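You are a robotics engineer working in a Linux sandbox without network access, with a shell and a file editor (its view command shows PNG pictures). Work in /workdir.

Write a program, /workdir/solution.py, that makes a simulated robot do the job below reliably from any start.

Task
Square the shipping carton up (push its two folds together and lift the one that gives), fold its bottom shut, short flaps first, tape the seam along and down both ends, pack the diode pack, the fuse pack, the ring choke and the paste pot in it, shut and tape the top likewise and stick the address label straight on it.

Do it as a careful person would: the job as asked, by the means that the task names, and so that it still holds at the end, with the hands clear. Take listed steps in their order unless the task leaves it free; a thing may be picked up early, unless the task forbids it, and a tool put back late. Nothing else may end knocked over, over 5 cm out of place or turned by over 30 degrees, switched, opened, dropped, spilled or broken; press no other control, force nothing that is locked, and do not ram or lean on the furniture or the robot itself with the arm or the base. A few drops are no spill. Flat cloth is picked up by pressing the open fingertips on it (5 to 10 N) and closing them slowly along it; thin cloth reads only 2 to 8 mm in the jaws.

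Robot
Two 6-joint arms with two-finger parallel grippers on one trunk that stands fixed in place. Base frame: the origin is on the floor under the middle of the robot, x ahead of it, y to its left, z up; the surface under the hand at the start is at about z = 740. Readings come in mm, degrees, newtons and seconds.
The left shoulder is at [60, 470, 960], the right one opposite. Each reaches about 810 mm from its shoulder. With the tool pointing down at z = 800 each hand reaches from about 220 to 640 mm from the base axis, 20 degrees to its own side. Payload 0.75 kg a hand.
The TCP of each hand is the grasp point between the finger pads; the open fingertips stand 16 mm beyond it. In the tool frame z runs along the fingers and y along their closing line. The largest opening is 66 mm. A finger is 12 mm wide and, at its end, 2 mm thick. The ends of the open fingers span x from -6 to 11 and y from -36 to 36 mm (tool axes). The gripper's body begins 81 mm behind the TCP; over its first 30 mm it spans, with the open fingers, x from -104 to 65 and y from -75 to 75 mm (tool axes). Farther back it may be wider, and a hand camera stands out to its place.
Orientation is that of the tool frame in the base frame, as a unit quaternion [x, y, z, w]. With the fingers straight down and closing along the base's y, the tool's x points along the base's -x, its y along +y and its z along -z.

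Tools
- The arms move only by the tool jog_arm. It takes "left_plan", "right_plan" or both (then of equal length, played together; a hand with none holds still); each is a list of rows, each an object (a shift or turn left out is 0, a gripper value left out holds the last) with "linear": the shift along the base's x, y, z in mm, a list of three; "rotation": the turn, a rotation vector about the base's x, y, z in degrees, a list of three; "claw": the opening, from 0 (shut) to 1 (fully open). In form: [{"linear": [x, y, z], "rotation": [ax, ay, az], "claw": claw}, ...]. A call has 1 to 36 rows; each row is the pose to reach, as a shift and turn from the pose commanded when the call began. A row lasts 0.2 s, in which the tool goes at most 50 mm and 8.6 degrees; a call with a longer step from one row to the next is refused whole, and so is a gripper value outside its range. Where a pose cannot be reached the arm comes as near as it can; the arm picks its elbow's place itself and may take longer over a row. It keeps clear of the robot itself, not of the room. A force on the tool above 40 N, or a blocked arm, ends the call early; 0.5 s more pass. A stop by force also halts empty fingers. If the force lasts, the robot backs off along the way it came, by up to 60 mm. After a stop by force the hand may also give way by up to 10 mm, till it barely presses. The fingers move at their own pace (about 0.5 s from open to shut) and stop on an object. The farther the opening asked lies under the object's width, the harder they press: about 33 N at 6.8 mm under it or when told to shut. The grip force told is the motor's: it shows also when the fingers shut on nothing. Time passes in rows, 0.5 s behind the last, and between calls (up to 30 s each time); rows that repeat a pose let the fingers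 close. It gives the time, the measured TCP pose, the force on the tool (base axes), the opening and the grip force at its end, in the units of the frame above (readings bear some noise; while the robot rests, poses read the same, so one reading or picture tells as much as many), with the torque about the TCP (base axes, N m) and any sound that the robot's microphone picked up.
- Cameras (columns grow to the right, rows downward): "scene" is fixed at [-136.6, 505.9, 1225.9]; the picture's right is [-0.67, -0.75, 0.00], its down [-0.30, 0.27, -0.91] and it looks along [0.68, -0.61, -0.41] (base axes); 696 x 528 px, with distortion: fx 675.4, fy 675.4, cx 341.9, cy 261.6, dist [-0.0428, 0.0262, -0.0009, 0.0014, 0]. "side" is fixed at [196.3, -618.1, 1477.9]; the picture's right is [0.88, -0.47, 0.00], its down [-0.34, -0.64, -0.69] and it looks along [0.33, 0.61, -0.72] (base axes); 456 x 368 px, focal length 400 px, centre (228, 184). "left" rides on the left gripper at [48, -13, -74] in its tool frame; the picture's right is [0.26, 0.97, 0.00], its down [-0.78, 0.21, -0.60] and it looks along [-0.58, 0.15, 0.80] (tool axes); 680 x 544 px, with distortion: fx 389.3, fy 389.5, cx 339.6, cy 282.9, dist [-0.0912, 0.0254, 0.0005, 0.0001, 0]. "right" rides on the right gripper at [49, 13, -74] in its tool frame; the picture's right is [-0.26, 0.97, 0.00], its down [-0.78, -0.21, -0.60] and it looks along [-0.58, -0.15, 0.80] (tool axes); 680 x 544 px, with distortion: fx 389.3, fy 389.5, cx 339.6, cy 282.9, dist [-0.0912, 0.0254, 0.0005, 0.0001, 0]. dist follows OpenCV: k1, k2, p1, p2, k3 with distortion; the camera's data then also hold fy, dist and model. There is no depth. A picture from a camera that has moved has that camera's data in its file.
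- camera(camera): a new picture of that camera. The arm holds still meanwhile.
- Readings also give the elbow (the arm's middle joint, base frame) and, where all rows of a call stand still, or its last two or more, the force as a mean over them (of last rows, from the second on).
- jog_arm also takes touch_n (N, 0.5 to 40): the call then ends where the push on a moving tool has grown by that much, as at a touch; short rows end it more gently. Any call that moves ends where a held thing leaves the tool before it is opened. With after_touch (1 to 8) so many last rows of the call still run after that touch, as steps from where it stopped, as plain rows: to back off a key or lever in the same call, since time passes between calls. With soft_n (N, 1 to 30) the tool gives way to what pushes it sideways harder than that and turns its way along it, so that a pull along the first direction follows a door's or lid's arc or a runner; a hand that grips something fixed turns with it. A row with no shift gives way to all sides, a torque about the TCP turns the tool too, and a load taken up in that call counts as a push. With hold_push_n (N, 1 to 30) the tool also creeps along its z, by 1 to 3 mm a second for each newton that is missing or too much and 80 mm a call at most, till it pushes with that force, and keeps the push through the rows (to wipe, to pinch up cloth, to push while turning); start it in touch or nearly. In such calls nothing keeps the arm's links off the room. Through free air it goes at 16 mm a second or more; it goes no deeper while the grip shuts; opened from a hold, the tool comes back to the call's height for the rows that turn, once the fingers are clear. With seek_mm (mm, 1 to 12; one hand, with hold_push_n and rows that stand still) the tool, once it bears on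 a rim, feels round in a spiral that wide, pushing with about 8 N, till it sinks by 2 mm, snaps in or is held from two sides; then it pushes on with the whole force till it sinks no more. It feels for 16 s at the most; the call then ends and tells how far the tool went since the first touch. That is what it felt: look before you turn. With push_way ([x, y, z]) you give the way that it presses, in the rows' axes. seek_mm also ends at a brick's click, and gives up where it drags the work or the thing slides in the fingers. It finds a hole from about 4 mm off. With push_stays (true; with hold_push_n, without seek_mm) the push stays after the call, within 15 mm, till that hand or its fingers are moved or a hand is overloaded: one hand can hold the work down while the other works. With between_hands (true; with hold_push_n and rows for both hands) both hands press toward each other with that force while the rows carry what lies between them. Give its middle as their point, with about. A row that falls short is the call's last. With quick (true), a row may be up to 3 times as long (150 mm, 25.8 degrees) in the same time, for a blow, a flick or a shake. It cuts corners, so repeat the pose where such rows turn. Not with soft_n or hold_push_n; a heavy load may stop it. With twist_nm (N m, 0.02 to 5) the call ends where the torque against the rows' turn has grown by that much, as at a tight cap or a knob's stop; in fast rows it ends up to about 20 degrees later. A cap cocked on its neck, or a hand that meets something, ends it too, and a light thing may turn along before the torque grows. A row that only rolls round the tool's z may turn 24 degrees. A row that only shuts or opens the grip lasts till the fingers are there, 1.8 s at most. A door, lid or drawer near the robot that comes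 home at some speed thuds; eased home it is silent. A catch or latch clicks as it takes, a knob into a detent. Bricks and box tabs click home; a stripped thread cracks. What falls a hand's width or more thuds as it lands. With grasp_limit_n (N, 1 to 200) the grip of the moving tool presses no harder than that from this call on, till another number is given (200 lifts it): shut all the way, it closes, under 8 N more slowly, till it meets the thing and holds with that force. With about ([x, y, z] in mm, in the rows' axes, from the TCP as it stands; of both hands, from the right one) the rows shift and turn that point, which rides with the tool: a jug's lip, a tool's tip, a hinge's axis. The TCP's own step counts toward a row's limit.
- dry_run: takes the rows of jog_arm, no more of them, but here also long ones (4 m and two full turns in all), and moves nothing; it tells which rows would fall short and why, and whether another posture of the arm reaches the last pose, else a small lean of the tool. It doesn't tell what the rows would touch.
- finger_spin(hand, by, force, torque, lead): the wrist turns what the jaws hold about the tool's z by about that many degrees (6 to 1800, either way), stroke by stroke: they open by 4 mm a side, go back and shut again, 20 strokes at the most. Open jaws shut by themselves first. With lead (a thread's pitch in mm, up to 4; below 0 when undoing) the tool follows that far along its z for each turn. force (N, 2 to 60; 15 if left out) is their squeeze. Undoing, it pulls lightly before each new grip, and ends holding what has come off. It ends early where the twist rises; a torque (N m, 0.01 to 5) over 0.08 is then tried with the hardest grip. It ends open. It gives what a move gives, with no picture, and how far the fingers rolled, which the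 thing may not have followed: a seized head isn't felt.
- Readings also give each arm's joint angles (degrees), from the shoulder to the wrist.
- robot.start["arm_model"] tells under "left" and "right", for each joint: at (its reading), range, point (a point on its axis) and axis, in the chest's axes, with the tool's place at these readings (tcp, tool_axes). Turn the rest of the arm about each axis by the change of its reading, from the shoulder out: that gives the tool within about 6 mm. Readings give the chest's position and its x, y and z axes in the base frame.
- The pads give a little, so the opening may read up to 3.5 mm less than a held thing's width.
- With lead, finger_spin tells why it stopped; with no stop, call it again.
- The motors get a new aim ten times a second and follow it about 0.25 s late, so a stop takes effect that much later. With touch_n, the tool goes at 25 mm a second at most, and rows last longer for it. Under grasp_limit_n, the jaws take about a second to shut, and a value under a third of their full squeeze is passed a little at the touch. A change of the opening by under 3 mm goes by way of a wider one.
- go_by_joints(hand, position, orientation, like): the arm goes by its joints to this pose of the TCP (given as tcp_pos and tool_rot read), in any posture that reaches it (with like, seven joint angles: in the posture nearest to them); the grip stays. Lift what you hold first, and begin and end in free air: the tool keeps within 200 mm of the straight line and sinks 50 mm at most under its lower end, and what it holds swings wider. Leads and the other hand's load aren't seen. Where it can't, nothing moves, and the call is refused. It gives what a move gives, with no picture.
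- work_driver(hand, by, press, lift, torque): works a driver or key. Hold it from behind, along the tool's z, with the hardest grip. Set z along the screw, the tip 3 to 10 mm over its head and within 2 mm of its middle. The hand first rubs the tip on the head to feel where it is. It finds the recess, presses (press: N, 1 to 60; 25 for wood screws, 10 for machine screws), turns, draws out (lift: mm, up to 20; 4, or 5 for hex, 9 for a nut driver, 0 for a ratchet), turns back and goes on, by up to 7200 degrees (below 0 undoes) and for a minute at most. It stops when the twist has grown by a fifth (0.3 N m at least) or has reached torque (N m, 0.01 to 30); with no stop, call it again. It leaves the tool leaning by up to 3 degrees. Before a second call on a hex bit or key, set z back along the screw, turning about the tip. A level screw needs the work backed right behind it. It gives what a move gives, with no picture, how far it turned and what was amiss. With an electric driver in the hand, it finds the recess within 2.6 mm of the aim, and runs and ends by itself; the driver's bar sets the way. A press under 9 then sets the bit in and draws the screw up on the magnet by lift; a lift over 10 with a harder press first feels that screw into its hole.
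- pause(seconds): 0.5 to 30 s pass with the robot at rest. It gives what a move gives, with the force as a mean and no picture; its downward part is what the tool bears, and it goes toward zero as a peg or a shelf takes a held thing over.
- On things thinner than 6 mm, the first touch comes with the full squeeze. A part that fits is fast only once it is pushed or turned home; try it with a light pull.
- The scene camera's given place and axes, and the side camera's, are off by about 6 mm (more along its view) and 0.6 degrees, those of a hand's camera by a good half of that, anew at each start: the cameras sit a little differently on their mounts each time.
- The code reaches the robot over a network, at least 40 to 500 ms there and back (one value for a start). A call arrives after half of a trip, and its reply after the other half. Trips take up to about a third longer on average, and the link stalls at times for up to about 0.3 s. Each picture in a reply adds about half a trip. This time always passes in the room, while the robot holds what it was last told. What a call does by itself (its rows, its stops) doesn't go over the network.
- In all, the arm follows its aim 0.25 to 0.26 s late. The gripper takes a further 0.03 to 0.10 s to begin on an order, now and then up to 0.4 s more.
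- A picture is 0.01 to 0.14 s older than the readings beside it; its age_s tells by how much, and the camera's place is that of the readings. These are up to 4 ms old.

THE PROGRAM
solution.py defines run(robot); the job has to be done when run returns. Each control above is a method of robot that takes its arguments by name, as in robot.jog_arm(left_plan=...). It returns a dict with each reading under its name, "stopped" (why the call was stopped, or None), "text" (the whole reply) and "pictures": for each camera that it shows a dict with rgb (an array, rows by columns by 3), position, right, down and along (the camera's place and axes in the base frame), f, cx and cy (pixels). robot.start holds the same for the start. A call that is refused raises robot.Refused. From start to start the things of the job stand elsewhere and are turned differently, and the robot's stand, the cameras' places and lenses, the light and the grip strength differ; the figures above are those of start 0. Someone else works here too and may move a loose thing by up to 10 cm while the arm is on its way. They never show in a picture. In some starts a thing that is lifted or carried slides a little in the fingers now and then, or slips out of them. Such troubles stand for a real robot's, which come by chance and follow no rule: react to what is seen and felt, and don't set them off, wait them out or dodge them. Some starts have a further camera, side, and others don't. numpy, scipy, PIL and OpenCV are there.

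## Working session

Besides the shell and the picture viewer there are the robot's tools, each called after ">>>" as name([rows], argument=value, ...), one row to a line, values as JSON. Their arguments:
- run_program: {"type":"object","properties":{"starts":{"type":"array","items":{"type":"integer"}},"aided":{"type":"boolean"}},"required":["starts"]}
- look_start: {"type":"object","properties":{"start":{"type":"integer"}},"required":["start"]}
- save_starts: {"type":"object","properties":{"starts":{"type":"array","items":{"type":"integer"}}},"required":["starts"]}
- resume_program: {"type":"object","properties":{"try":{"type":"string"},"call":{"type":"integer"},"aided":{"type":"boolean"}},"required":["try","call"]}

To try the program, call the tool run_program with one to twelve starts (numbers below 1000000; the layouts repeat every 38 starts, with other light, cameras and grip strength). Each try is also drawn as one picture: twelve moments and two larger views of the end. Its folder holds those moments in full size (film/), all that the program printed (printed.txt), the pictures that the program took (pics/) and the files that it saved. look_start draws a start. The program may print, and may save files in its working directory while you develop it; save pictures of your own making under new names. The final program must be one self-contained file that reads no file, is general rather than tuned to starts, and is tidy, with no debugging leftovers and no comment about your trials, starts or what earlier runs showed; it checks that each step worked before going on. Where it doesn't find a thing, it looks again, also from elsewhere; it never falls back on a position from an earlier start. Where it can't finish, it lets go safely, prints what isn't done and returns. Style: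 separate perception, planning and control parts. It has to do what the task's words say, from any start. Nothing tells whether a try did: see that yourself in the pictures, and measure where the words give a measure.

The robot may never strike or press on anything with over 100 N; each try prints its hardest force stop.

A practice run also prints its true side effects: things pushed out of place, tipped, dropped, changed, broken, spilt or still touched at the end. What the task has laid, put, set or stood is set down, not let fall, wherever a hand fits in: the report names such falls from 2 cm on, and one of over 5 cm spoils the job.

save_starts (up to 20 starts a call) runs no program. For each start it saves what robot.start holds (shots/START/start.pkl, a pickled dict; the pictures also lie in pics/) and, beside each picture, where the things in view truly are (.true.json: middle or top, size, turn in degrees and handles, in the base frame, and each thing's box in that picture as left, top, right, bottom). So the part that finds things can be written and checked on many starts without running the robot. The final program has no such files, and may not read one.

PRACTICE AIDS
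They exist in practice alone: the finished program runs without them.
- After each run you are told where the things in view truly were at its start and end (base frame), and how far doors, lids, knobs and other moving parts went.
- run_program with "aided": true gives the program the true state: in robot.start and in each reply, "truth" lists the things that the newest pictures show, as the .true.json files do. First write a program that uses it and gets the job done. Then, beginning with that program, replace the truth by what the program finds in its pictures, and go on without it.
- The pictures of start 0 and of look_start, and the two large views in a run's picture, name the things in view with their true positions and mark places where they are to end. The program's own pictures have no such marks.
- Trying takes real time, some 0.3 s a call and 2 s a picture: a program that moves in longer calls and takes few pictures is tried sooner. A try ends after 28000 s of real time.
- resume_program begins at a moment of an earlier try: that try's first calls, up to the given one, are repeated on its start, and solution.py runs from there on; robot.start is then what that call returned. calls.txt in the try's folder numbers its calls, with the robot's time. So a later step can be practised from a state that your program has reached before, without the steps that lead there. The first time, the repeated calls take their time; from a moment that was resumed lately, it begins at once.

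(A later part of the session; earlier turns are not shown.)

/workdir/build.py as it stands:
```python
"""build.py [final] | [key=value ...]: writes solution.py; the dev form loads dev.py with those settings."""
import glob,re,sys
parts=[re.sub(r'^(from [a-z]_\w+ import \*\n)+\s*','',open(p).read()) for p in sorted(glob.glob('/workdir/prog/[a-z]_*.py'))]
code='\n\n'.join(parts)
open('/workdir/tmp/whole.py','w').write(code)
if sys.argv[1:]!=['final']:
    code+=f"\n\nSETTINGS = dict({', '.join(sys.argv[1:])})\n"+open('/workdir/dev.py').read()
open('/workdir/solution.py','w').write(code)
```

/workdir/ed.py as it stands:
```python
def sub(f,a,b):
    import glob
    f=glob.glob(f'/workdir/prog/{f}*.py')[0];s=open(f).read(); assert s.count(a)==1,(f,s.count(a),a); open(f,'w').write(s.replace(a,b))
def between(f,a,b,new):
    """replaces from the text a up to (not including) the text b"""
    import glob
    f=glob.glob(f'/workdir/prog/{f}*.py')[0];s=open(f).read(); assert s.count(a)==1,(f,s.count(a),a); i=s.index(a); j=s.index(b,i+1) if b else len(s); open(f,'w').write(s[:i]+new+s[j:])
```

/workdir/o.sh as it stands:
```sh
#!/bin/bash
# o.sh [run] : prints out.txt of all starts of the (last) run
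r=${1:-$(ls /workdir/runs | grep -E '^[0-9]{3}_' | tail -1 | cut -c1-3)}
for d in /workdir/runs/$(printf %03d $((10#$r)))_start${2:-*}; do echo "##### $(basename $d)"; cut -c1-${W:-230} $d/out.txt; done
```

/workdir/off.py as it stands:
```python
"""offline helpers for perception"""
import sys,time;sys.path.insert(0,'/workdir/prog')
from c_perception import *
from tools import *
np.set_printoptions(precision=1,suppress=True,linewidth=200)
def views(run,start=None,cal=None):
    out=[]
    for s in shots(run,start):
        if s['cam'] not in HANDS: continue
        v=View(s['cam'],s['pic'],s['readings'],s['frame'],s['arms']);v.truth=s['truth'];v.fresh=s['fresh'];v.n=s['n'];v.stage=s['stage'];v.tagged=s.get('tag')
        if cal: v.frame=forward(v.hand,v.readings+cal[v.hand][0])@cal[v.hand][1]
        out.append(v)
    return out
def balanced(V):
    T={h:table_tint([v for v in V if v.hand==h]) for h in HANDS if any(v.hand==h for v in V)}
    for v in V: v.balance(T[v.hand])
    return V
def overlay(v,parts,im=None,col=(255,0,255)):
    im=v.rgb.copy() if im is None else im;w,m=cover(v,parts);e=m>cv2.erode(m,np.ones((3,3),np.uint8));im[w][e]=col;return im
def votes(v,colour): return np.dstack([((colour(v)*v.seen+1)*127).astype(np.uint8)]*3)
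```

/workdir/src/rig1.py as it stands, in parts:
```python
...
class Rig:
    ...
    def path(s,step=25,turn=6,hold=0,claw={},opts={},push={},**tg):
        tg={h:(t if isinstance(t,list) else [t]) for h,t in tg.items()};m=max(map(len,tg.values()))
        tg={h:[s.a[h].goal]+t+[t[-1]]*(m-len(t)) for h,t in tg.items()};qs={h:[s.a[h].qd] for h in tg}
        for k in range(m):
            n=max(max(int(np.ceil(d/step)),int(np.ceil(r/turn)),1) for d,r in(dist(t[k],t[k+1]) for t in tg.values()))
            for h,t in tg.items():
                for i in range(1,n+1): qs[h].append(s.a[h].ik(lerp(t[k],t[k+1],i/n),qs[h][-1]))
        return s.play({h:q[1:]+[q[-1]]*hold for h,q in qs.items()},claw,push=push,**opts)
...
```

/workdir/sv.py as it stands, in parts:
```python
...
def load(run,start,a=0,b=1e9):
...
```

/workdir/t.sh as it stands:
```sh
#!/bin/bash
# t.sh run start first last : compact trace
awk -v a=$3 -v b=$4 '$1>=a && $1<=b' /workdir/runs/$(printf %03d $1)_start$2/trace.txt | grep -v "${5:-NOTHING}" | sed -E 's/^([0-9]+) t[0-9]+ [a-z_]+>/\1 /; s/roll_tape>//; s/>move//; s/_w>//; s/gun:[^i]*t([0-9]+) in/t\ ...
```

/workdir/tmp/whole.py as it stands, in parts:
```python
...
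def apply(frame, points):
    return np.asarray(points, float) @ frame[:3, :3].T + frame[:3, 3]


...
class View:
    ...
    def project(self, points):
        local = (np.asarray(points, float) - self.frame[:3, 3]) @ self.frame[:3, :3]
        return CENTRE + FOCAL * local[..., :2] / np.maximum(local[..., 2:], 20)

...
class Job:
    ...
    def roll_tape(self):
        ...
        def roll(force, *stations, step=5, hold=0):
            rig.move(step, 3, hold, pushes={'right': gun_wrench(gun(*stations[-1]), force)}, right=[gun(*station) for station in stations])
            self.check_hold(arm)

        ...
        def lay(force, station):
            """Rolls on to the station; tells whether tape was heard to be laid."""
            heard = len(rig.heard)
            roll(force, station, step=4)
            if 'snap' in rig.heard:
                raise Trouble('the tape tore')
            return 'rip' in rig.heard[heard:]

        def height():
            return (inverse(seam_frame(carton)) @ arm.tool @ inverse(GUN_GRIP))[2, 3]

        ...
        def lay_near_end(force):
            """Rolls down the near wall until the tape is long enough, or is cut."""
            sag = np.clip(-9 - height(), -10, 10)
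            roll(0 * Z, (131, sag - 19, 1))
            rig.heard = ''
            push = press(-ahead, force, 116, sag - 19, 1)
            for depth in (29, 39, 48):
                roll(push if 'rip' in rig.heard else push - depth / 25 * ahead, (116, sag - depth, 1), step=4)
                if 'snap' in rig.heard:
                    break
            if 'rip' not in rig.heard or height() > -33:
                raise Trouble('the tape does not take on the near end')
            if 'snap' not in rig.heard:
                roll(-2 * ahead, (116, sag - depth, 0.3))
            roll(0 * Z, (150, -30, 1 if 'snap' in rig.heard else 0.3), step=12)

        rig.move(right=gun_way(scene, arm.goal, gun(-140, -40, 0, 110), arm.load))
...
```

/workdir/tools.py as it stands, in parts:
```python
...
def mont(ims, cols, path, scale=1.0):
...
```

```bash
cd /workdir && ./o.sh 67 0 && ./t.sh 67 0 255 470 "travel\|settle" | grep -v "roll_tape\|return_gun" | head -90; cat tmp/fake1.txt; ls runs/067_start0 | grep snap | wc -l; cat sn.py
```

```text
##### 067_start0
== 7 taping the bottom call 213 t558 real 0
223   see mine[ 409 -232  856]y-3 sk90 up[90 90 90 90] -> mine[ 405 -232  856]y-3 sk90 up[90 90 90 90] | true  c[ 399 -241  856]y-3t90
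251 !! ['heard: rip, rip, rip']
252 !! ['heard: rip, rip']
264 !! ['heard: snap']
279   see mine[ 405 -232  856]y-3 sk90 up[90 90 90 90] -> mine[ 411 -235  856]y-2 sk90 up[90 90 92 92] | true  c[ 404 -242  856]y-2t90
== 16 sticking the label on call 279 t0 real 221
279   carry [418. -70.] -10
325   see mine[ 406 -141  856]y-10 sk90 up[90 90 90 90] -> mine[ 402 -142  856]y-10 sk90 up[90 90 90 90] | true  c[ 397 -149  856]y-10t90
458   see mine[ 402 -142  856]y-10 sk90 up[90 90 90 90] -> mine[ 398 -143  856]y-11 sk90 up[90 90 90 90] | true  c[ 392 -151  856]y-11t90
== end call 464 t0 real 615 cpu 17
255 roll |r [120 -119 1005] e[2 -1 -5] F[1 1 3] g20.8/33 btf=-2 c[399 -244 856]y-3t90 t88 tool[-43 16 -14] M0.30
256 lay_near_end>roll |r [120 -120 1000] e[2 -2 -5] F[0 1 4] g20.8/33 btf=-2 c[399 -244 856]y-3t90 t88 tool[-44 16 -13] M0.34
257 lay_near_end>press>roll |r [137 -120 1001] e[4 -1 -4] F[-6 -4 0] g20.8/33 btf=-2 c[399 -244 856]y-3t90 t88 tool[-44 16 -14] M0.61 heard: rip
258 lay_near_end>press>roll |r [138 -120 1001] e[5 -1 -4] F[-4 -3 -6] g20.9/33 btf=-2 c[399 -244 856]y-3t90 t88 tool[-44 16 -14] M0.76
259 lay_near_end>press>roll |r [139 -120 1001] e[6 -1 -4] F[-3 0 -8] g20.9/33 c[401 -244 856]y-3t90 t89 tool[-44 15 -15] M0.89
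260 lay_near_end>press>roll |r [141 -120 1001] e[8 -1 -4] F[-8 -4 0] g21.2/33 c[403 -243 856]y-2t90 t89 tool[-44 15 -14] M0.92
261 lay_near_end>roll |r [141 -121 991] e[8 -2 -4] F[-2 3 -3] g20.5/33 c[403 -243 856]y-2t90 t90 tool[-45 15 -15] M0.87 heard: rip
262 lay_near_end>roll |r [140 -121 981] e[7 -3 -4] F[-5 2 3] g20.5/33 c[403 -243 856]y-2t90 t90 tool[-44 15 -16] M0.85
263 lay_near_end>roll |r [141 -122 972] e[8 -3 -4] F[-3 1 4] g20.5/33 c[404 -243 856]y-2t90 t90 tool[-45 14 -16] M0.88 heard: rip
264 lay_near_end>roll |r [251 -127 1053] e[3 -2 -1] F[-4 -3 -5] g20.6/33 c[404 -243 856]y-2t90 t90 tool[-45 13 -17] M0.43 heard: snap
265 lay_near_end>roll |r [102 -117 984] e[3 -1 -5] F[1 0 4] g20.6/33 c[404 -243 856]y-2t90 t90 tool[-45 14 -16] M0.31
266 roll |r [238 -127 1160] e[3 -3 -3] F[-7 -2 -7] g20.6/33 c[404 -243 856]y-2t90 t89 tool[-46 13 -17] M0.20
267 lift_off |l [404 -107 915] e[3 1 -6] F[4 -6 -6] g0.0/26 c[404 -242 856]y-2t90 t89 tool[-46 12 -16] M0.20
268 lift_off |l [401 -106 953] e[0 2 -5] F[1 -2 -6] g0.0/26 c[404 -242 856]y-2t90 t90 tool[-45 12 -17] M0.16
288 bring>carry>approach |l [414 -67 852] e[-2 0 0] F[-8 9 3] g0.2/26 |r [414 -259 850] e[0 0 -3] F[-7 -2 4] g0.0/26 c[404 -242 856]y-2t90 
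294 bring>carry |l [416 -85 854] e[0 1 1] F[-10 11 2] g0.2/26 |r [412 -240 849] e[-2 0 -3] F[-7 -3 3] g0.0/26 c[404 -242 856]y-2t90 
297 bring>carry>stay |l [417 -86 853] e[2 0 1] F[-2 11 4] g0.2/26 |r [413 -240 849] e[-1 0 -3] F[-6 -7 2] g0.0/26 c[405 -242 856]y-2t90 
300 bring>carry |l [420 -58 853] e[-1 -2 1] F[10 -6 -1] g0.2/26 |r [411 -211 850] e[-1 -3 -3] F[8 -6 -4] g0.0/25 btf=4 c[403 -214 857]y-4t90 
303 bring>carry |l [424 -24 848] e[-2 0 -4] F[12 -4 -5] g0.2/26 |r [408 -177 852] e[-2 0 -1] F[-5 -8 1] g0.0/26 c[401 -179 859]y-8t91 
306 bring>carry |l [428 6 847] e[-3 0 -6] F[12 -6 -6] g0.2/26 |r [408 -147 849] e[0 -1 -3] F[-7 -10 4] g0.0/25 c[401 -148 856]y-10t90 
309 bring>carry |l [428 7 846] e[-3 1 -4] F[-2 7 2] g0.2/25 |r [409 -146 849] e[1 0 -1] F[-4 -9 6] g0.0/25 c[402 -148 856]y-10t90 
312 bring>carry |l [436 27 847] e[1 1 -5] F[11 -9 -6] g0.2/26 |r [403 -167 850] e[-2 -2 -3] F[8 4 -5] g0.0/26 c[397 -149 856]y-10t90 
315 bring>carry>leave |l [439 48 868] e[1 2 -5] F[11 -8 -5] g0.2/26 |r [399 -190 868] e[-1 -2 -4] F[6 4 -5] g0.0/25 c[397 -149 856]y-10t90 
341 peel_label |l [298 221 818] e[-1 0 1] F[-2 6 4] g25.8/0 c[397 -149 856]y-10t90 
344 peel_label>close>stay |l [301 219 824] e[2 -2 7] F[-8 11 20] g4.3/33 c[397 -149 856]y-10t90 
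347 peel_label |l [299 221 988] e[1 0 1] F[1 -1 -6] g0.0/33 c[397 -149 856]y-10t90 label:[324 217 952]y-91t59 intool[0 -4 60]
353 move |l [400 -47 1016] e[1 1 2] F[0 -1 4] g0.0/33 c[397 -149 856]y-10t90 label:[423 -57 984]y-100t52 intool[-3 -9 56]
358 move |l [376 -47 916] e[-1 -3 4] F[-1 0 6] g0.0/33 c[395 -150 856]y-10t90 label:[416 -59 915]y-100t0 intool[-2 22 51]
361 move |r [458 -61 907] e[0 -2 -1] F[0 1 4] g0.2/26 c[395 -150 856]y-10t90 label:[415 -60 915]y-100t0 intool[-3 22 50]
364 stay |r [458 -60 907] e[1 -2 -1] F[-3 -3 10] g0.2/26 c[395 -150 856]y-10t90 label:[416 -59 914]y-100t0 intool[-2 22 51]
367 stay |l [375 -47 912] e[-2 -3 0] F[0 -1 4] g10.1/0 c[395 -149 856]y-10t90 label:[413 -59 910]y-100t0 intool[-2 21 49]
370 move |l [341 -41 914] e[-3 -3 -5] F[2 -15 -4] g10.1/0 c[395 -149 856]y-10t90 
373 move |l [308 -35 973] e[-2 -3 -2] F[1 -2 -5] g10.1/0 c[395 -149 856]y-10t90 
376 move |r [457 -60 917] e[0 -2 -4] F[1 2 -6] g0.2/26 c[394 -150 856]y-10t90 
379 move |r [418 -54 908] e[0 -3 -1] F[1 1 3] g0.2/26 c[394 -150 856]y-10t90 
382 move |r [418 -54 907] e[0 -2 0] F[-1 -2 10] g0.2/26 c[394 -149 856]y-10t90 
385 move |r [418 -55 918] e[0 -3 -3] F[1 2 -5] g0.2/25 c[394 -149 856]y-10t90 
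388 move |r [375 -47 908] e[0 -3 -1] F[-3 -3 3] g0.2/26 c[394 -149 856]y-10t90 
391 move |r [375 -46 907] e[0 -2 0] F[-2 -2 8] g0.2/26 c[394 -149 856]y-10t90 
394 move |r [375 -47 919] e[1 -3 -2] F[2 1 -6] g0.2/26 c[394 -150 856]y-10t90 
397 move |r [382 -22 908] e[3 -2 -1] F[1 1 4] g0.2/26 c[394 -150 856]y-10t90 
400 move |r [383 -20 907] e[4 -1 0] F[5 6 11] g0.2/26 btf=2 c[395 -148 856]y-10t90 
403 move |r [381 -21 918] e[2 -2 -3] F[2 2 -6] g0.2/26 c[394 -150 856]y-10t90 
406 move |r [372 -70 907] e[2 -1 -2] F[1 0 6] g0.2/26 c[394 -149 856]y-10t90 
409 move |r [372 -68 907] e[2 1 0] F[1 2 11] g0.2/25 c[394 -148 856]y-10t90 
412 move |r [372 -69 919] e[2 -1 -2] F[0 1 -6] g0.2/26 c[394 -149 856]y-10t90 
415 move |r [416 -79 908] e[2 -3 -1] F[-1 -1 4] g0.2/26 c[394 -149 856]y-10t90 
418 move |r [416 -79 907] e[2 -3 0] F[-2 -3 8] g0.2/26 c[394 -149 856]y-10t90 
421 move |r [417 -78 920] e[3 -2 -1] F[1 2 -6] g0.2/25 c[394 -150 856]y-10t90 
424 move |r [460 -87 908] e[3 -2 -1] F[1 1 5] g0.2/26 c[394 -150 856]y-10t90 
427 move |r [460 -85 907] e[3 -1 0] F[5 4 11] g0.2/26 btf=2 c[394 -148 856]y-10t90 
430 move |r [459 -88 920] e[2 -4 -1] F[1 1 -6] g0.2/26 c[393 -151 856]y-11t90 
433 move |r [467 -36 909] e[1 -2 0] F[1 2 4] g0.2/26 c[393 -151 856]y-11t90 
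436 move |r [467 -36 907] e[1 -1 0] F[2 2 10] g0.2/26 c[393 -150 856]y-11t90 
439 move |r [466 -36 919] e[0 -2 -2] F[1 2 -5] g0.2/26 c[392 -151 856]y-11t90 
442 move |r [422 -28 908] e[-1 -1 -1] F[0 1 3] g0.2/26 c[392 -151 856]y-11t90 
445 move |r [422 -25 907] e[0 1 0] F[-1 -1 7] g0.2/26 btf=3 c[393 -149 856]y-11t90 
448 move |r [423 -28 965] e[1 -1 -2] F[2 2 -5] g0.2/25 c[392 -151 856]y-11t90 
5 FAIL 2 opening the carton ['[0:0s]', '[1:0s]'] (Trouble('there is no room for the carton'), ['open_carton', 'bring'])
6 FAIL 2 opening the carton ['[0:0s]', '[1:0s]'] (Trouble('there is no room for the carton'), ['open_carton', 'bring'])
11 FAIL 2 opening the carton ['[0:0s]', '[1:0s]'] (Trouble('there is no room for the carton'), ['open_carton', 'bring'])
13 FAIL 2 opening the carton ['[0:0s]', '[1:0s]'] (Trouble('there is no room for the carton'), ['open_carton', 'bring'])
15 FAIL 2 opening the carton ['[0:0s]', '[1:0s]'] (Trouble('there is no room for the carton'), ['open_carton', 'bring'])
16 FAIL 2 opening the carton ['[0:0s]', '[1:0s]'] (Trouble('there is no room for the carton'), ['open_carton', 'bring'])
3 FAIL 2 opening the carton ['[0:0s]', '[1:0s]', 'drag(474,-186,-90)', 'drag(474,-186,-90)', 'drag(474,-186,-90)', 'drag(474,-186,-90)', 'drag(474,-186,-90)', 'drag(474,-186,-90)'] (Trouble('the carton does not go where it is led'), ['open_carton', 'bring'])
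10 FAIL 2 opening the carton ['[0:0s]', '[1:0s]', 'drag(436,-126,-110)', 'drag(436,-126,-110)', 'drag(436,-126,-110)', 'drag(436,-126,-110)', 'drag(436,-126,-110)', 'drag(436,-126,-110)'] (Trouble('the carton does not go where it is led'), ['open_carton', 'bring'])
12 FAIL 10 packing the fuse pack ['[0:0s]', '[1:0s]', 'drag(424,-198,-100)', '[2:6s]', '[3:2s]', 'draw(392,-156,-90)', '[4:12s]', '[5:1s]', 'draw(396,-122,-0)', '[6:3s]', '[7:2s]', 'carry(492,-122,-0)', 'carry(492,-122,180)', '[8:14s]', 'draw(496,-232,0)', '[9:3s]'] (Trouble('the fuse pack is out of reach'), ['pack', 'fetch_good', 'take'])
9 ok [0:0s] [1:0s] [2:8s] [3:1s] draw(392,-156,-90) [4:14s] [5:1s] draw(396,-122,0) [6:4s] [7:2s] carry(396,-122,0) carry(396,-122,180) [8:7s] draw(400,-244,0) [9:2s] [10:1s] [11:1s] [12:1s] draw(404,-168,-50) [13:5s] draw(408,-120,0) [14:3s] [15:2s] carry(404,-70,0) [16:2s] {'calls': 452, 'rows': 4471, 'pics': 98} 54s
34 ok [0:0s] [1:0s] [2:2s] [3:1s] draw(392,-156,-90) [4:12s] [5:1s] draw(396,-122,-0) [6:3s] [7:1s] carry(396,-122,-0) carry(396,-122,180) [8:11s] draw(472,-220,25) [9:4s] [10:1s] [11:1s] [12:1s] draw(468,-120,-65) [13:5s] draw(408,-120,0) [14:4s] [15:2s] carry(404,-70,0) [16:3s] {'calls': 449, 'rows': 4415, 'pics': 98} 52s
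8 ok [0:0s] [1:0s] [2:3s] [3:1s] draw(380,-156,-85) [4:16s] [5:1s] draw(396,-122,0) [6:3s] [7:2s] carry(396,-122,0) carry(396,-122,-180) [8:8s] draw(400,-244,0) [9:2s] [10:2s] [11:2s] [12:1s] draw(404,-168,-50) [13:6s] draw(408,-120,0) [14:3s] [15:2s] carry(404,-70,0) [16:2s] {'calls': 448, 'rows': 4396, 'pics': 98} 54s
114
"""sn.py run start first last [scale] [cols] [crop l t r b]: montage of snaps"""
import sys,glob,cv2
from tools import *
a=sys.argv[1:];F=[f for f in sorted(glob.glob(f'runs/{int(a[0]):03d}_start{a[1]}/snap_*')) if int(a[2])<=int(f.split('snap_')[1][:3])<=int(a[3])]
ims=[]
for f in F:
    im=cv2.imread(f)[...,::-1]
    if len(a)>6: l,t,r,b=map(int,a[6:10]);im=im[t:b,l:r]
    else: im=cv2.resize(im,(456,368))
    im=im.copy();cv2.putText(im,f.split('snap_')[1][:3],(3,14),0,.5,(255,255,0),1);ims.append(im)
mont(ims,int(a[5]) if len(a)>5 else 4,'tmp/a.png',float(a[4]) if len(a)>4 else .7)
```

```bash
cd /workdir && python - <<'EOF'
from sv import *
S=load(67,0)
print([(s['n'],s['cam'],s['tag'][-30:]) for s in S])
EOF
cat sv.py; python sn.py 67 0 340 352 1 4 && cp tmp/a.png tmp/b.png; python sv.py 67 0 450 464 1
```

```text
"""sv.py run start first last [scale]: the pictures of those calls with the believed carton drawn in"""
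from off import *
import b_models
def rich(x):
    if isinstance(x,tuple) and len(x)==3 and isinstance(x[0],str) and x[0]=='@':
        o=object.__new__(getattr(b_models,x[1])); vars(o).update({k:rich(v) for k,v in x[2].items()}); return o
    if isinstance(x,dict): return {k:rich(v) for k,v in x.items()}
    return x
def load(run,start,a=0,b=1e9):
    out=[]
    for s in pickle.load(open(rundir(run,start)+'/shots.pkl','rb')):
        if a<=s['n']<=b:
            s['pic']['rgb']=cv2.imdecode(s['pic'].pop('jpg'),1)
            v=View(s['cam'],s['pic'],s['readings'],s['frame'],s['arms']);v.truth=s['truth'];v.n=s['n'];v.stage=s['stage'];v.tag=s['tag'];v.scene=rich(pickle.loads(s['scene']));v.fresh=s['fresh']
            if s['tint'] is not None: v.balance(s['tint'])
            out.append(v)
    return out
def drawn(v,c=None):
    im=v.rgb.copy();c=c or v.scene.carton
    if c is not None: overlay(v,[corners(b) for b in c.blocks()],im)
    return tag(im,f'{v.n} {v.tag[-28:]}')
if __name__=='__main__':
    a=sys.argv[1:];V=load(*map(int,a[:4]));mont([drawn(v) for v in V],min(len(V),3),'tmp/a.png',float(a[4]) if len(a)>4 else .6)Traceback (most recent call last):
  File "<stdin>", line 3, in <module>
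TypeError: 'View' object is not subscriptable
```

View /workdir/tmp/a.png

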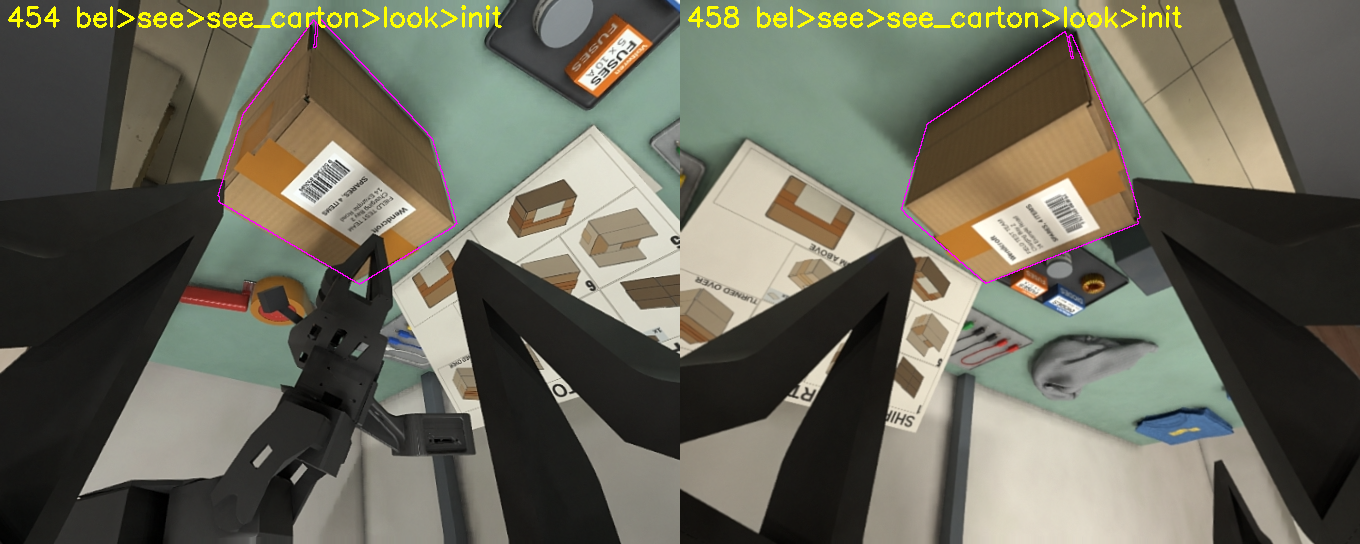

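```bash
cd /workdir && python - <<'EOF'
from sv import *
V=load(67,0)
print([(v.n,v.hand) for v in V])
ims=[]
for v in V:
    if v.n in (277,279,320,325,454):
        c=v.scene.carton
        # rectified near wall + top
        out=[]
        us=np.arange(-75,75,0.5); 
        wall=np.array([[(-103.5,-u,49-d) for u in us] for d in np.arange(0,80,0.5)])
        top=np.array([[(-103.5+d,-u,49) for u in us] for d in np.arange(40,0,-0.5)])
        P=apply(c.frame,np.vstack([top,wall]))
        px=v.project(P).astype(np.float32)
        ims.append(tag(cv2.remap(v.rgb,px,None,cv2.INTER_CUBIC),str(v.n)))
v=[v for v in V if v.n==454][0]
ims.append(cv2.resize(v.rgb[60:220,190:390],(300,240),interpolation=cv2.INTER_CUBIC))
mont(ims,3,'tmp/a.png',1.5)
EOF
```

```text
[(216, 'right'), (223, 'right'), (225, 'right'), (227, 'right'), (275, 'right'), (277, 'left'), (279, 'right'), (286, 'left'), (287, 'right'), (321, 'left'), (325, 'right'), (332, 'left'), (336, 'left'), (340, 'left'), (356, 'right'), (454, 'left'), (458, 'right')]
```

View /workdir/tmp/a.png

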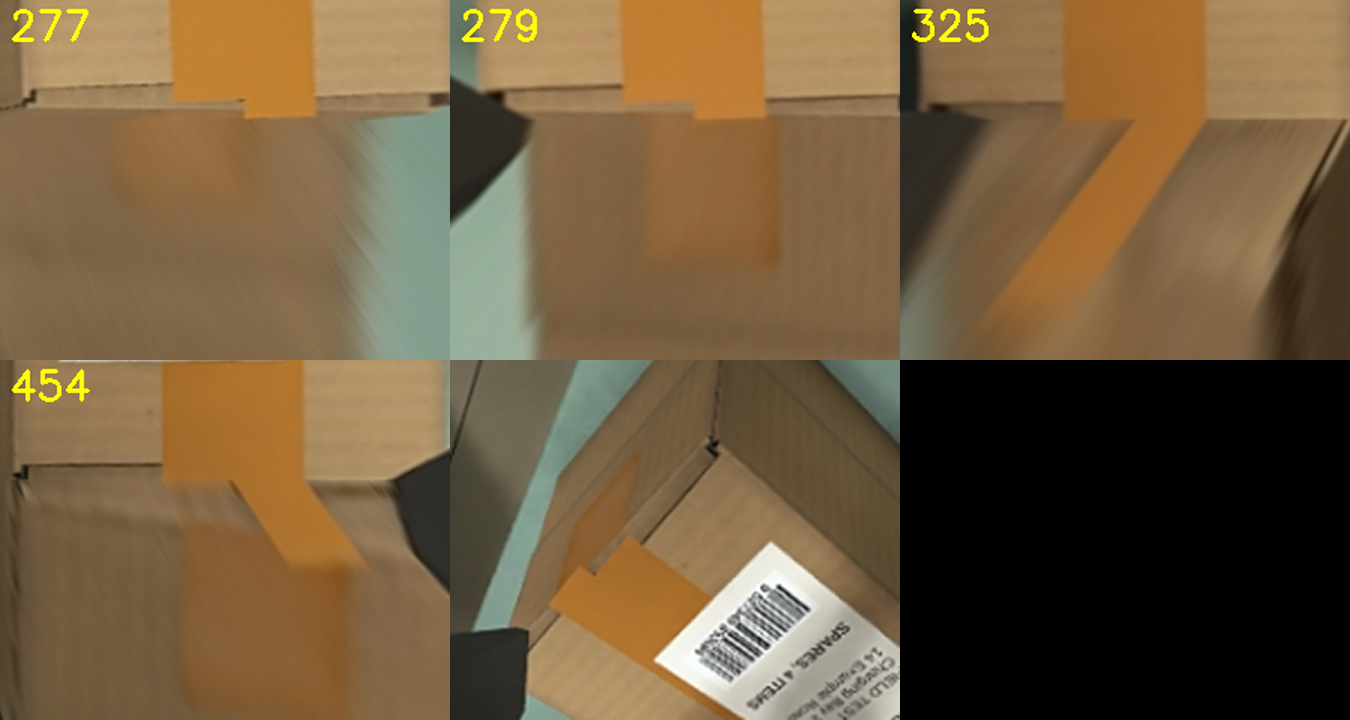

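```bash
cd /workdir && python - <<'EOF'
import sys; sys.path.insert(0,'/workdir')
from ed import *
sub('f_',"""            if 'snap' not in rig.heard:
                roll(-2 * ahead, (116, sag - depth, 0.3))
            roll(0 * Z, (150, -30, 1 if 'snap' in rig.heard else 0.3), step=12)
""","""            if 'snap' in rig.heard:
                roll(0 * Z, (140, sag - depth, 1), (150, -30, 0.3), step=12)
            else:
                roll(-2 * ahead, (116, sag - depth, 0.3))
                roll(0 * Z, (150, -30, 0.3), step=12)
""")
EOF
cat tmp/mklay.py; python - <<'EOF'
import pickle
L=pickle.load(open('/workdir/tmp/layouts.pkl','rb'))
names=set()
for n in range(38):
    T=L[n]; names|=set(T)
    f=lambda k:(f"({T[k]['centre'][0]:.0f},{T[k]['centre'][1]:.0f},{T[k]['yaw']:.0f})" if k in T else '-')
    print(n,'c',f('c'),'feed',f('label feeder'),'tray',f('goods tray'),'gun',f('red tape gun'),'card',f('carton leaflet'))
print(names)
EOF
```

```text
import sys,pickle,glob,os;sys.path.insert(0,'/workdir')
from tools import *
L=pickle.load(open('/workdir/tmp/layouts.pkl','rb'))
for n in L:
    if 'shipping carton' in L[n]: L[n]['c']=L[n]['shipping carton']
KEEP=('c','red tape gun','goods tray','label feeder','address label','carton leaflet','diode pack','fuse pack','ring choke','paste pot')
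for d in sorted(glob.glob('/workdir/runs/*_start*')):
    if int(os.path.basename(d)[:3])<50 or not os.path.exists(d+'/shots.pkl'): continue
    n=int(d.split('start')[1])%38
    if 'red tape gun' in L[n]: continue
    for s in pickle.load(open(d+'/shots.pkl','rb')):
        if s['stage']<2: L[n].update({k:v for k,v in s['truth'].items() if k in KEEP})
L[0].setdefault('red tape gun',dict(centre=[466,-466,769],yaw=15))
pickle.dump(L,open('/workdir/tmp/layouts.pkl','wb'))
for n in L: print(n,[(k[:4],*np.array(L[n][k]['centre'][:2],int).tolist(),int(L[n][k]['yaw'])) for k in KEEP[:4]+KEEP[5:7] if k in L[n]])
0 c (476,-103,-80) feed (370,213,-93) tray (560,200,-83) gun (466,-466,15) card -
1 c (465,-10,-76) feed (357,206,-91) tray (565,260,-83) gun - card -
2 c (407,-47,-84) feed (366,182,-99) tray - gun - card -
3 c (477,-161,-126) feed (383,153,-108) tray (647,192,179) gun (472,-522,-15) card (764,-207,-87)
4 c (447,-115,-86) feed (348,170,-84) tray (520,165,-90) gun - card -
5 c (502,-166,-112) feed (418,90,-84) tray - gun - card -
6 c (537,-134,-103) feed (379,95,-79) tray - gun - card -
7 c (467,-67,-88) feed (369,219,-92) tray (605,257,100) gun - card -
8 c (478,-12,-83) feed (382,238,-88) tray (566,296,-81) gun - card -
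9 c (477,-53,-90) feed (378,259,-92) tray (572,210,-2) gun (527,-470,0) card (726,-111,-92)
10 c (518,-53,-160) feed (386,240,-76) tray (570,215,-90) gun - card -
11 c (450,-51,-82) feed - tray - gun - card -
12 c (466,-124,-104) feed (363,133,-88) tray - gun - card -
13 c (528,-190,-93) feed (375,84,-72) tray - gun - card -
14 c (471,-92,-98) feed (376,207,-83) tray (564,198,-90) gun - card -
15 c (412,-207,-96) feed (356,-9,-107) tray (580,103,-160) gun (449,-523,9) card (730,-260,-90)
16 c (497,-196,-110) feed (390,50,-90) tray (602,118,15) gun (489,-580,0) card (780,-260,-90)
17 c (501,-147,-95) feed (400,110,-95) tray (570,165,-90) gun - card -
18 c (465,-71,-81) feed (368,156,-90) tray - gun - card -
19 c (492,-42,-90) feed (379,155,-82) tray - gun - card -
20 c (455,-115,-90) feed - tray - gun - card -
21 c (458,-82,-81) feed (383,195,-76) tray (589,156,180) gun - card -
22 c (459,-131,-106) feed (373,98,-101) tray - gun - card -
23 c (488,-82,-78) feed (423,133,-95) tray - gun - card -
24 c (459,-164,-104) feed (383,59,-67) tray - gun - card -
25 c (455,-60,-87) feed (374,149,-93) tray - gun - card -
26 c (451,-78,-68) feed (388,236,-102) tray (581,251,178) gun - card -
27 c (388,-102,-59) feed (353,149,-76) tray (585,190,-86) gun (452,-496,19) card (707,-153,-89)
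28 c (430,-131,-82) feed (399,98,-96) tray - gun - card -
29 c (477,-68,-77) feed (383,140,-115) tray (570,165,-90) gun - card -
30 c (393,-150,-76) feed (364,121,-114) tray - gun - card -
31 c (397,-101,-93) feed (340,200,-90) tray - gun - card -
32 c (432,-132,-101) feed (386,126,-89) tray (570,115,-90) gun - card -
33 c (458,-36,-75) feed (384,207,-65) tray - gun - card -
34 c (498,-49,-99) feed (386,221,-61) tray (620,253,-170) gun (496,-417,-16) card (774,-115,-91)
35 c (383,-111,-97) feed - tray - gun - card -
36 c (405,-115,-90) feed (340,150,-90) tray - gun - card -
37 c (405,-115,-90) feed (340,150,-90) tray (520,165,-90) gun - card -
{'shipping carton left bottom flap', 'label feeder', 'shipping carton back bottom flap', 'shipping carton left top flap', 'carton leaflet', 'shipping carton back top flap', 'shipping carton back wall', 'fuse pack', 'shipping carton front bottom flap', 'shipping carton left wall', 'shipping carton', 'shipping carton inside', 'diode pack', 'shipping carton right top flap', 'address label', 'c', 'paste pot', 'red tape gun', 'shipping carton right bottom flap', 'ring choke', 'shipping carton right wall', 'goods tray', 'shipping carton front top flap'}
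```

```bash
cd /workdir; python build.py until=2 tries=2
```

```text
(no output)
```

>>> run_program(starts=[5,6,10,11,12,13,17,19,20,22,23,24], aided=true)

```text
start 5: the program ran to its end; ended at 150 s after 52 calls; force stops 0; side effects: none; picture: runs/068_start5/film.png
truly, at the start (base frame, mm): shipping carton middle [502.0, -166.0, 742.0], turned -112.0 degrees; diode pack middle [646.0, 193.0, 759.0], turned -86.0 degrees; shipping carton inside top [465.0, -151.0, 813.0], turned -112.0 degrees; fuse pack middle [653.0, 96.0, 760.0], turned -86.0 degrees; ring choke middle [570.0, 191.0, 756.0], turned -86.0 degrees; paste pot middle [577.0, 96.0, 760.0], turned -86.0 degrees; address label middle [392.0, 87.0, 815.0], turned -84.0 degrees; shipping carton front bottom flap middle [426.0, -135.0, 742.0], turned to 0.0 degrees (shut 90.0, open 0.0); shipping carton left bottom flap middle [441.0, -109.0, 748.0], turned to 0.0 degrees (shut 90.0, open 0.0); shipping carton back bottom flap middle [374.0, -265.0, 751.0], turned to 0.0 degrees (shut 90.0, open 0.0); label feeder middle [418.0, 90.0, 777.0], turned -84.0 degrees; shipping carton right bottom flap middle [366.0, -294.0, 744.0], turned to -0.0 degrees (shut 90.0, open 0.0); shipping carton left wall middle [513.0, -138.0, 748.0], turned to 2.0 degrees (shut 90.0, open 0.0); shipping carton back wall middle [449.0, -296.0, 751.0], turned to 178.0 degrees (shut 90.0, open 0.0); shipping carton right wall middle [437.0, -324.0, 744.0], turned to 2.0 degrees (shut 90.0, open 0.0)
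truly, at the end (base frame, mm): shipping carton middle [502.0, -166.0, 742.0], turned -112.0 degrees; diode pack middle [646.0, 193.0, 759.0], turned -86.0 degrees; shipping carton inside top [465.0, -151.0, 813.0], turned -112.0 degrees; fuse pack middle [653.0, 96.0, 760.0], turned -86.0 degrees; ring choke middle [570.0, 191.0, 756.0], turned -86.0 degrees; paste pot middle [577.0, 96.0, 760.0], turned -86.0 degrees; address label middle [392.0, 87.0, 815.0], turned -84.0 degrees; label feeder middle [418.0, 90.0, 777.0], turned -84.0 degrees; red tape gun middle [548.0, -527.0, 769.0], turned -10.0 degrees; shipping carton left bottom flap middle [441.0, -109.0, 748.0], turned to 0.0 degrees (shut 90.0, open 0.0); shipping carton front bottom flap middle [426.0, -135.0, 742.0], turned to 0.0 degrees (shut 90.0, open 0.0); shipping carton left wall middle [513.0, -138.0, 748.0], turned to 2.0 degrees (shut 90.0, open 0.0); shipping carton right top flap middle [509.0, -353.0, 744.0], turned to -0.0 degrees (shut 90.0, open 0.0); shipping carton right wall middle [437.0, -324.0, 744.0], turned to 2.0 degrees (shut 90.0, open 0.0); shipping carton back top flap middle [524.0, -326.0, 751.0], turned to 0.0 degrees (shut 90.0, open 0.0); shipping carton back bottom flap middle [374.0, -265.0, 751.0], turned to 0.0 degrees (shut 90.0, open 0.0)
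truly, parts that move: shipping carton front bottom flap turns from 90 (shut) to 0 (open) degrees: 0 at the start, 0 to 0 on the way, 0 at the end; shipping carton left bottom flap turns from 90 (shut) to 0 (open) degrees: 0 at the start, 0 to 0 on the way, 0 at the end; shipping carton back bottom flap turns from 90 (shut) to 0 (open) degrees: 0 at the start, 0 to 0 on the way, 0 at the end; shipping carton right bottom flap turns from 90 (shut) to 0 (open) degrees: -0 at the start, -0 to -0 on the way, -0 at the end; shipping carton left wall turns from 90 (shut) to 0 (open) degrees: 2 at the start, 2 to 2 on the way, 2 at the end; shipping carton back wall turns from 90 (shut) to 0 (open) degrees: 178 at the start, 178 to 178 on the way, 178 at the end; shipping carton right wall turns from 90 (shut) to 0 (open) degrees: 2 at the start, 2 to 2 on the way, 2 at the end; shipping carton right top flap turns from 90 (shut) to 0 (open) degrees: -0 at the start, -0 to -0 on the way, -0 at the end

start 6: the program ran to its end; ended at 158 s after 52 calls; force stops 0; side effects: none; picture: runs/068_start6/film.png
truly, at the start (base frame, mm): shipping carton middle [537.0, -134.0, 742.0], turned -103.0 degrees; diode pack middle [612.0, 157.0, 759.0], turned -95.0 degrees; shipping carton inside top [498.0, -125.0, 813.0], turned -103.0 degrees; fuse pack middle [604.0, 61.0, 760.0], turned -95.0 degrees; ring choke middle [537.0, 167.0, 756.0], turned -95.0 degrees; paste pot middle [528.0, 72.0, 760.0], turned -95.0 degrees; address label middle [353.0, 90.0, 815.0], turned -79.0 degrees; label feeder middle [379.0, 95.0, 777.0], turned -79.0 degrees; shipping carton back bottom flap middle [426.0, -252.0, 751.0], turned to 0.0 degrees (shut 90.0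, open 0.0); shipping carton right bottom flap middle [423.0, -282.0, 744.0], turned to -0.0 degrees (shut 90.0, open 0.0); shipping carton front bottom flap middle [457.0, -116.0, 742.0], turned to 0.0 degrees (shut 90.0, open 0.0); shipping carton left bottom flap middle [468.0, -87.0, 748.0], turned to 0.0 degrees (shut 90.0, open 0.0); shipping carton back wall middle [505.0, -270.0, 751.0], turned to 178.0 degrees (shut 90.0, open 0.0); shipping carton right wall middle [498.0, -300.0, 744.0], turned to 2.0 degrees (shut 90.0, open 0.0); shipping carton left wall middle [544.0, -105.0, 748.0], turned to 2.0 degrees (shut 90.0, open 0.0); shipping carton back top flap middle [584.0, -289.0, 751.0], turned to 0.0 degrees (shut 90.0, open 0.0)
truly, at the end (base frame, mm): shipping carton middle [537.0, -134.0, 742.0], turned -103.0 degrees; diode pack middle [612.0, 157.0, 759.0], turned -95.0 degrees; shipping carton inside top [498.0, -125.0, 813.0], turned -103.0 degrees; fuse pack middle [604.0, 61.0, 760.0], turned -95.0 degrees; ring choke middle [537.0, 167.0, 756.0], turned -95.0 degrees; paste pot middle [528.0, 72.0, 760.0], turned -95.0 degrees; address label middle [353.0, 90.0, 815.0], turned -79.0 degrees; label feeder middle [379.0, 95.0, 777.0], turned -79.0 degrees; shipping carton left bottom flap middle [468.0, -87.0, 748.0], turned to 0.0 degrees (shut 90.0, open 0.0); red tape gun middle [529.0, -580.0, 769.0], turned -3.0 degrees; shipping carton front bottom flap middle [457.0, -116.0, 742.0], turned to 0.0 degrees (shut 90.0, open 0.0); shipping carton left wall middle [544.0, -105.0, 748.0], turned to 2.0 degrees (shut 90.0, open 0.0); goods tray middle [571.0, 119.0, 746.0], turned -95.0 degrees; shipping carton back bottom flap middle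 [426.0, -252.0, 751.0], turned to 0.0 degrees (shut 90.0, open 0.0); shipping carton left top flap middle [619.0, -122.0, 748.0], turned to 0.0 degrees (shut 90.0, open 0.0); shipping carton front top flap middle [616.0, -152.0, 742.0], turned to 0.0 degrees (shut 90.0, open 0.0)
truly, parts that move: shipping carton back bottom flap turns from 90 (shut) to 0 (open) degrees: 0 at the start, 0 to 0 on the way, 0 at the end; shipping carton right bottom flap turns from 90 (shut) to 0 (open) degrees: -0 at the start, -0 to -0 on the way, -0 at the end; shipping carton front bottom flap turns from 90 (shut) to 0 (open) degrees: 0 at the start, 0 to 0 on the way, 0 at the end; shipping carton left bottom flap turns from 90 (shut) to 0 (open) degrees: 0 at the start, 0 to 0 on the way, 0 at the end; shipping carton back wall turns from 90 (shut) to 0 (open) degrees: 178 at the start, 178 to 178 on the way, 178 at the end; shipping carton right wall turns from 90 (shut) to 0 (open) degrees: 2 at the start, 2 to 2 on the way, 2 at the end; shipping carton left wall turns from 90 (shut) to 0 (open) degrees: 2 at the start, 2 to 2 on the way, 2 at the end; shipping carton back top flap turns from 90 (shut) to 0 (open) degrees: 0 at the start, 0 to 0 on the way, 0 at the end

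start 10: the program ran to its end; ended at 169 s after 57 calls; force stops 0; side effects: none; picture: runs/068_start10/film.png
truly, at the start (base frame, mm): shipping carton middle [518.0, -53.0, 742.0], turned -160.0 degrees; diode pack middle [608.0, 257.0, 759.0], turned -90.0 degrees; shipping carton inside top [505.0, -15.0, 813.0], turned -160.0 degrees; fuse pack middle [608.0, 160.0, 760.0], turned -90.0 degrees; ring choke middle [532.0, 260.0, 756.0], turned -90.0 degrees; paste pot middle [532.0, 165.0, 760.0], turned -90.0 degrees; address label middle [361.0, 234.0, 815.0], turned -76.0 degrees; label feeder middle [386.0, 240.0, 777.0], turned -76.0 degrees; goods tray middle [570.0, 215.0, 746.0], turned -90.0 degrees; shipping carton back bottom flap middle [359.0, -24.0, 751.0], turned to 0.0 degrees (shut 90.0, open 0.0); shipping carton right bottom flap middle [332.0, -38.0, 744.0], turned to -0.0 degrees (shut 90.0, open 0.0); shipping carton front bottom flap middle [490.0, 24.0, 742.0], turned to 0.0 degrees (shut 90.0, open 0.0); shipping carton right wall middle [358.0, -111.0, 744.0], turned to 2.0 degrees (shut 90.0, open 0.0); shipping carton back wall middle [387.0, -101.0, 751.0], turned to 178.0 degrees (shut 90.0, open 0.0); shipping carton left bottom flap middle [520.0, 30.0, 748.0], turned to 0.0 degrees (shut 90.0, open 0.0); shipping carton right top flap middle [385.0, -184.0, 744.0], turned to -0.0 degrees (shut 90.0, open 0.0)
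truly, at the end (base frame, mm): shipping carton middle [518.0, -53.0, 742.0], turned -160.0 degrees; diode pack middle [608.0, 257.0, 759.0], turned -90.0 degrees; shipping carton inside top [505.0, -15.0, 813.0], turned -160.0 degrees; fuse pack middle [608.0, 160.0, 760.0], turned -90.0 degrees; ring choke middle [532.0, 260.0, 756.0], turned -90.0 degrees; paste pot middle [532.0, 165.0, 760.0], turned -90.0 degrees; address label middle [361.0, 234.0, 815.0], turned -76.0 degrees; shipping carton back bottom flap middle [359.0, -24.0, 751.0], turned to 0.0 degrees (shut 90.0, open 0.0); shipping carton right bottom flap middle [332.0, -38.0, 744.0], turned to -0.0 degrees (shut 90.0, open 0.0); shipping carton back wall middle [387.0, -101.0, 751.0], turned to 178.0 degrees (shut 90.0, open 0.0); red tape gun middle [527.0, -471.0, 769.0], turned 24.0 degrees; shipping carton right wall middle [358.0, -111.0, 744.0], turned to 2.0 degrees (shut 90.0, open 0.0); shipping carton front bottom flap middle [490.0, 24.0, 742.0], turned to 0.0 degrees (shut 90.0, open 0.0); shipping carton left bottom flap middle [520.0, 30.0, 748.0], turned to 0.0 degrees (shut 90.0, open 0.0); shipping carton back top flap middle [415.0, -177.0, 751.0], turned to 0.0 degrees (shut 90.0, open 0.0); shipping carton right top flap middle [385.0, -184.0, 744.0], turned to -0.0 degrees (shut 90.0, open 0.0)
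truly, parts that move: shipping carton back bottom flap turns from 90 (shut) to 0 (open) degrees: 0 at the start, 0 to 0 on the way, 0 at the end; shipping carton right bottom flap turns from 90 (shut) to 0 (open) degrees: -0 at the start, -0 to -0 on the way, -0 at the end; shipping carton front bottom flap turns from 90 (shut) to 0 (open) degrees: 0 at the start, 0 to 0 on the way, 0 at the end; shipping carton right wall turns from 90 (shut) to 0 (open) degrees: 2 at the start, 2 to 2 on the way, 2 at the end; shipping carton back wall turns from 90 (shut) to 0 (open) degrees: 178 at the start, 178 to 178 on the way, 178 at the end; shipping carton left bottom flap turns from 90 (shut) to 0 (open) degrees: 0 at the start, 0 to 0 on the way, 0 at the end; shipping carton right top flap turns from 90 (shut) to 0 (open) degrees: -0 at the start, -0 to -0 on the way, -0 at the end; shipping carton back top flap turns from 90 (shut) to 0 (open) degrees: 0 at the start, 0 to 0 on the way, 0 at the end

start 11: the program ran to its end; ended at 155 s after 52 calls; force stops 0; side effects: none; picture: runs/068_start11/film.png
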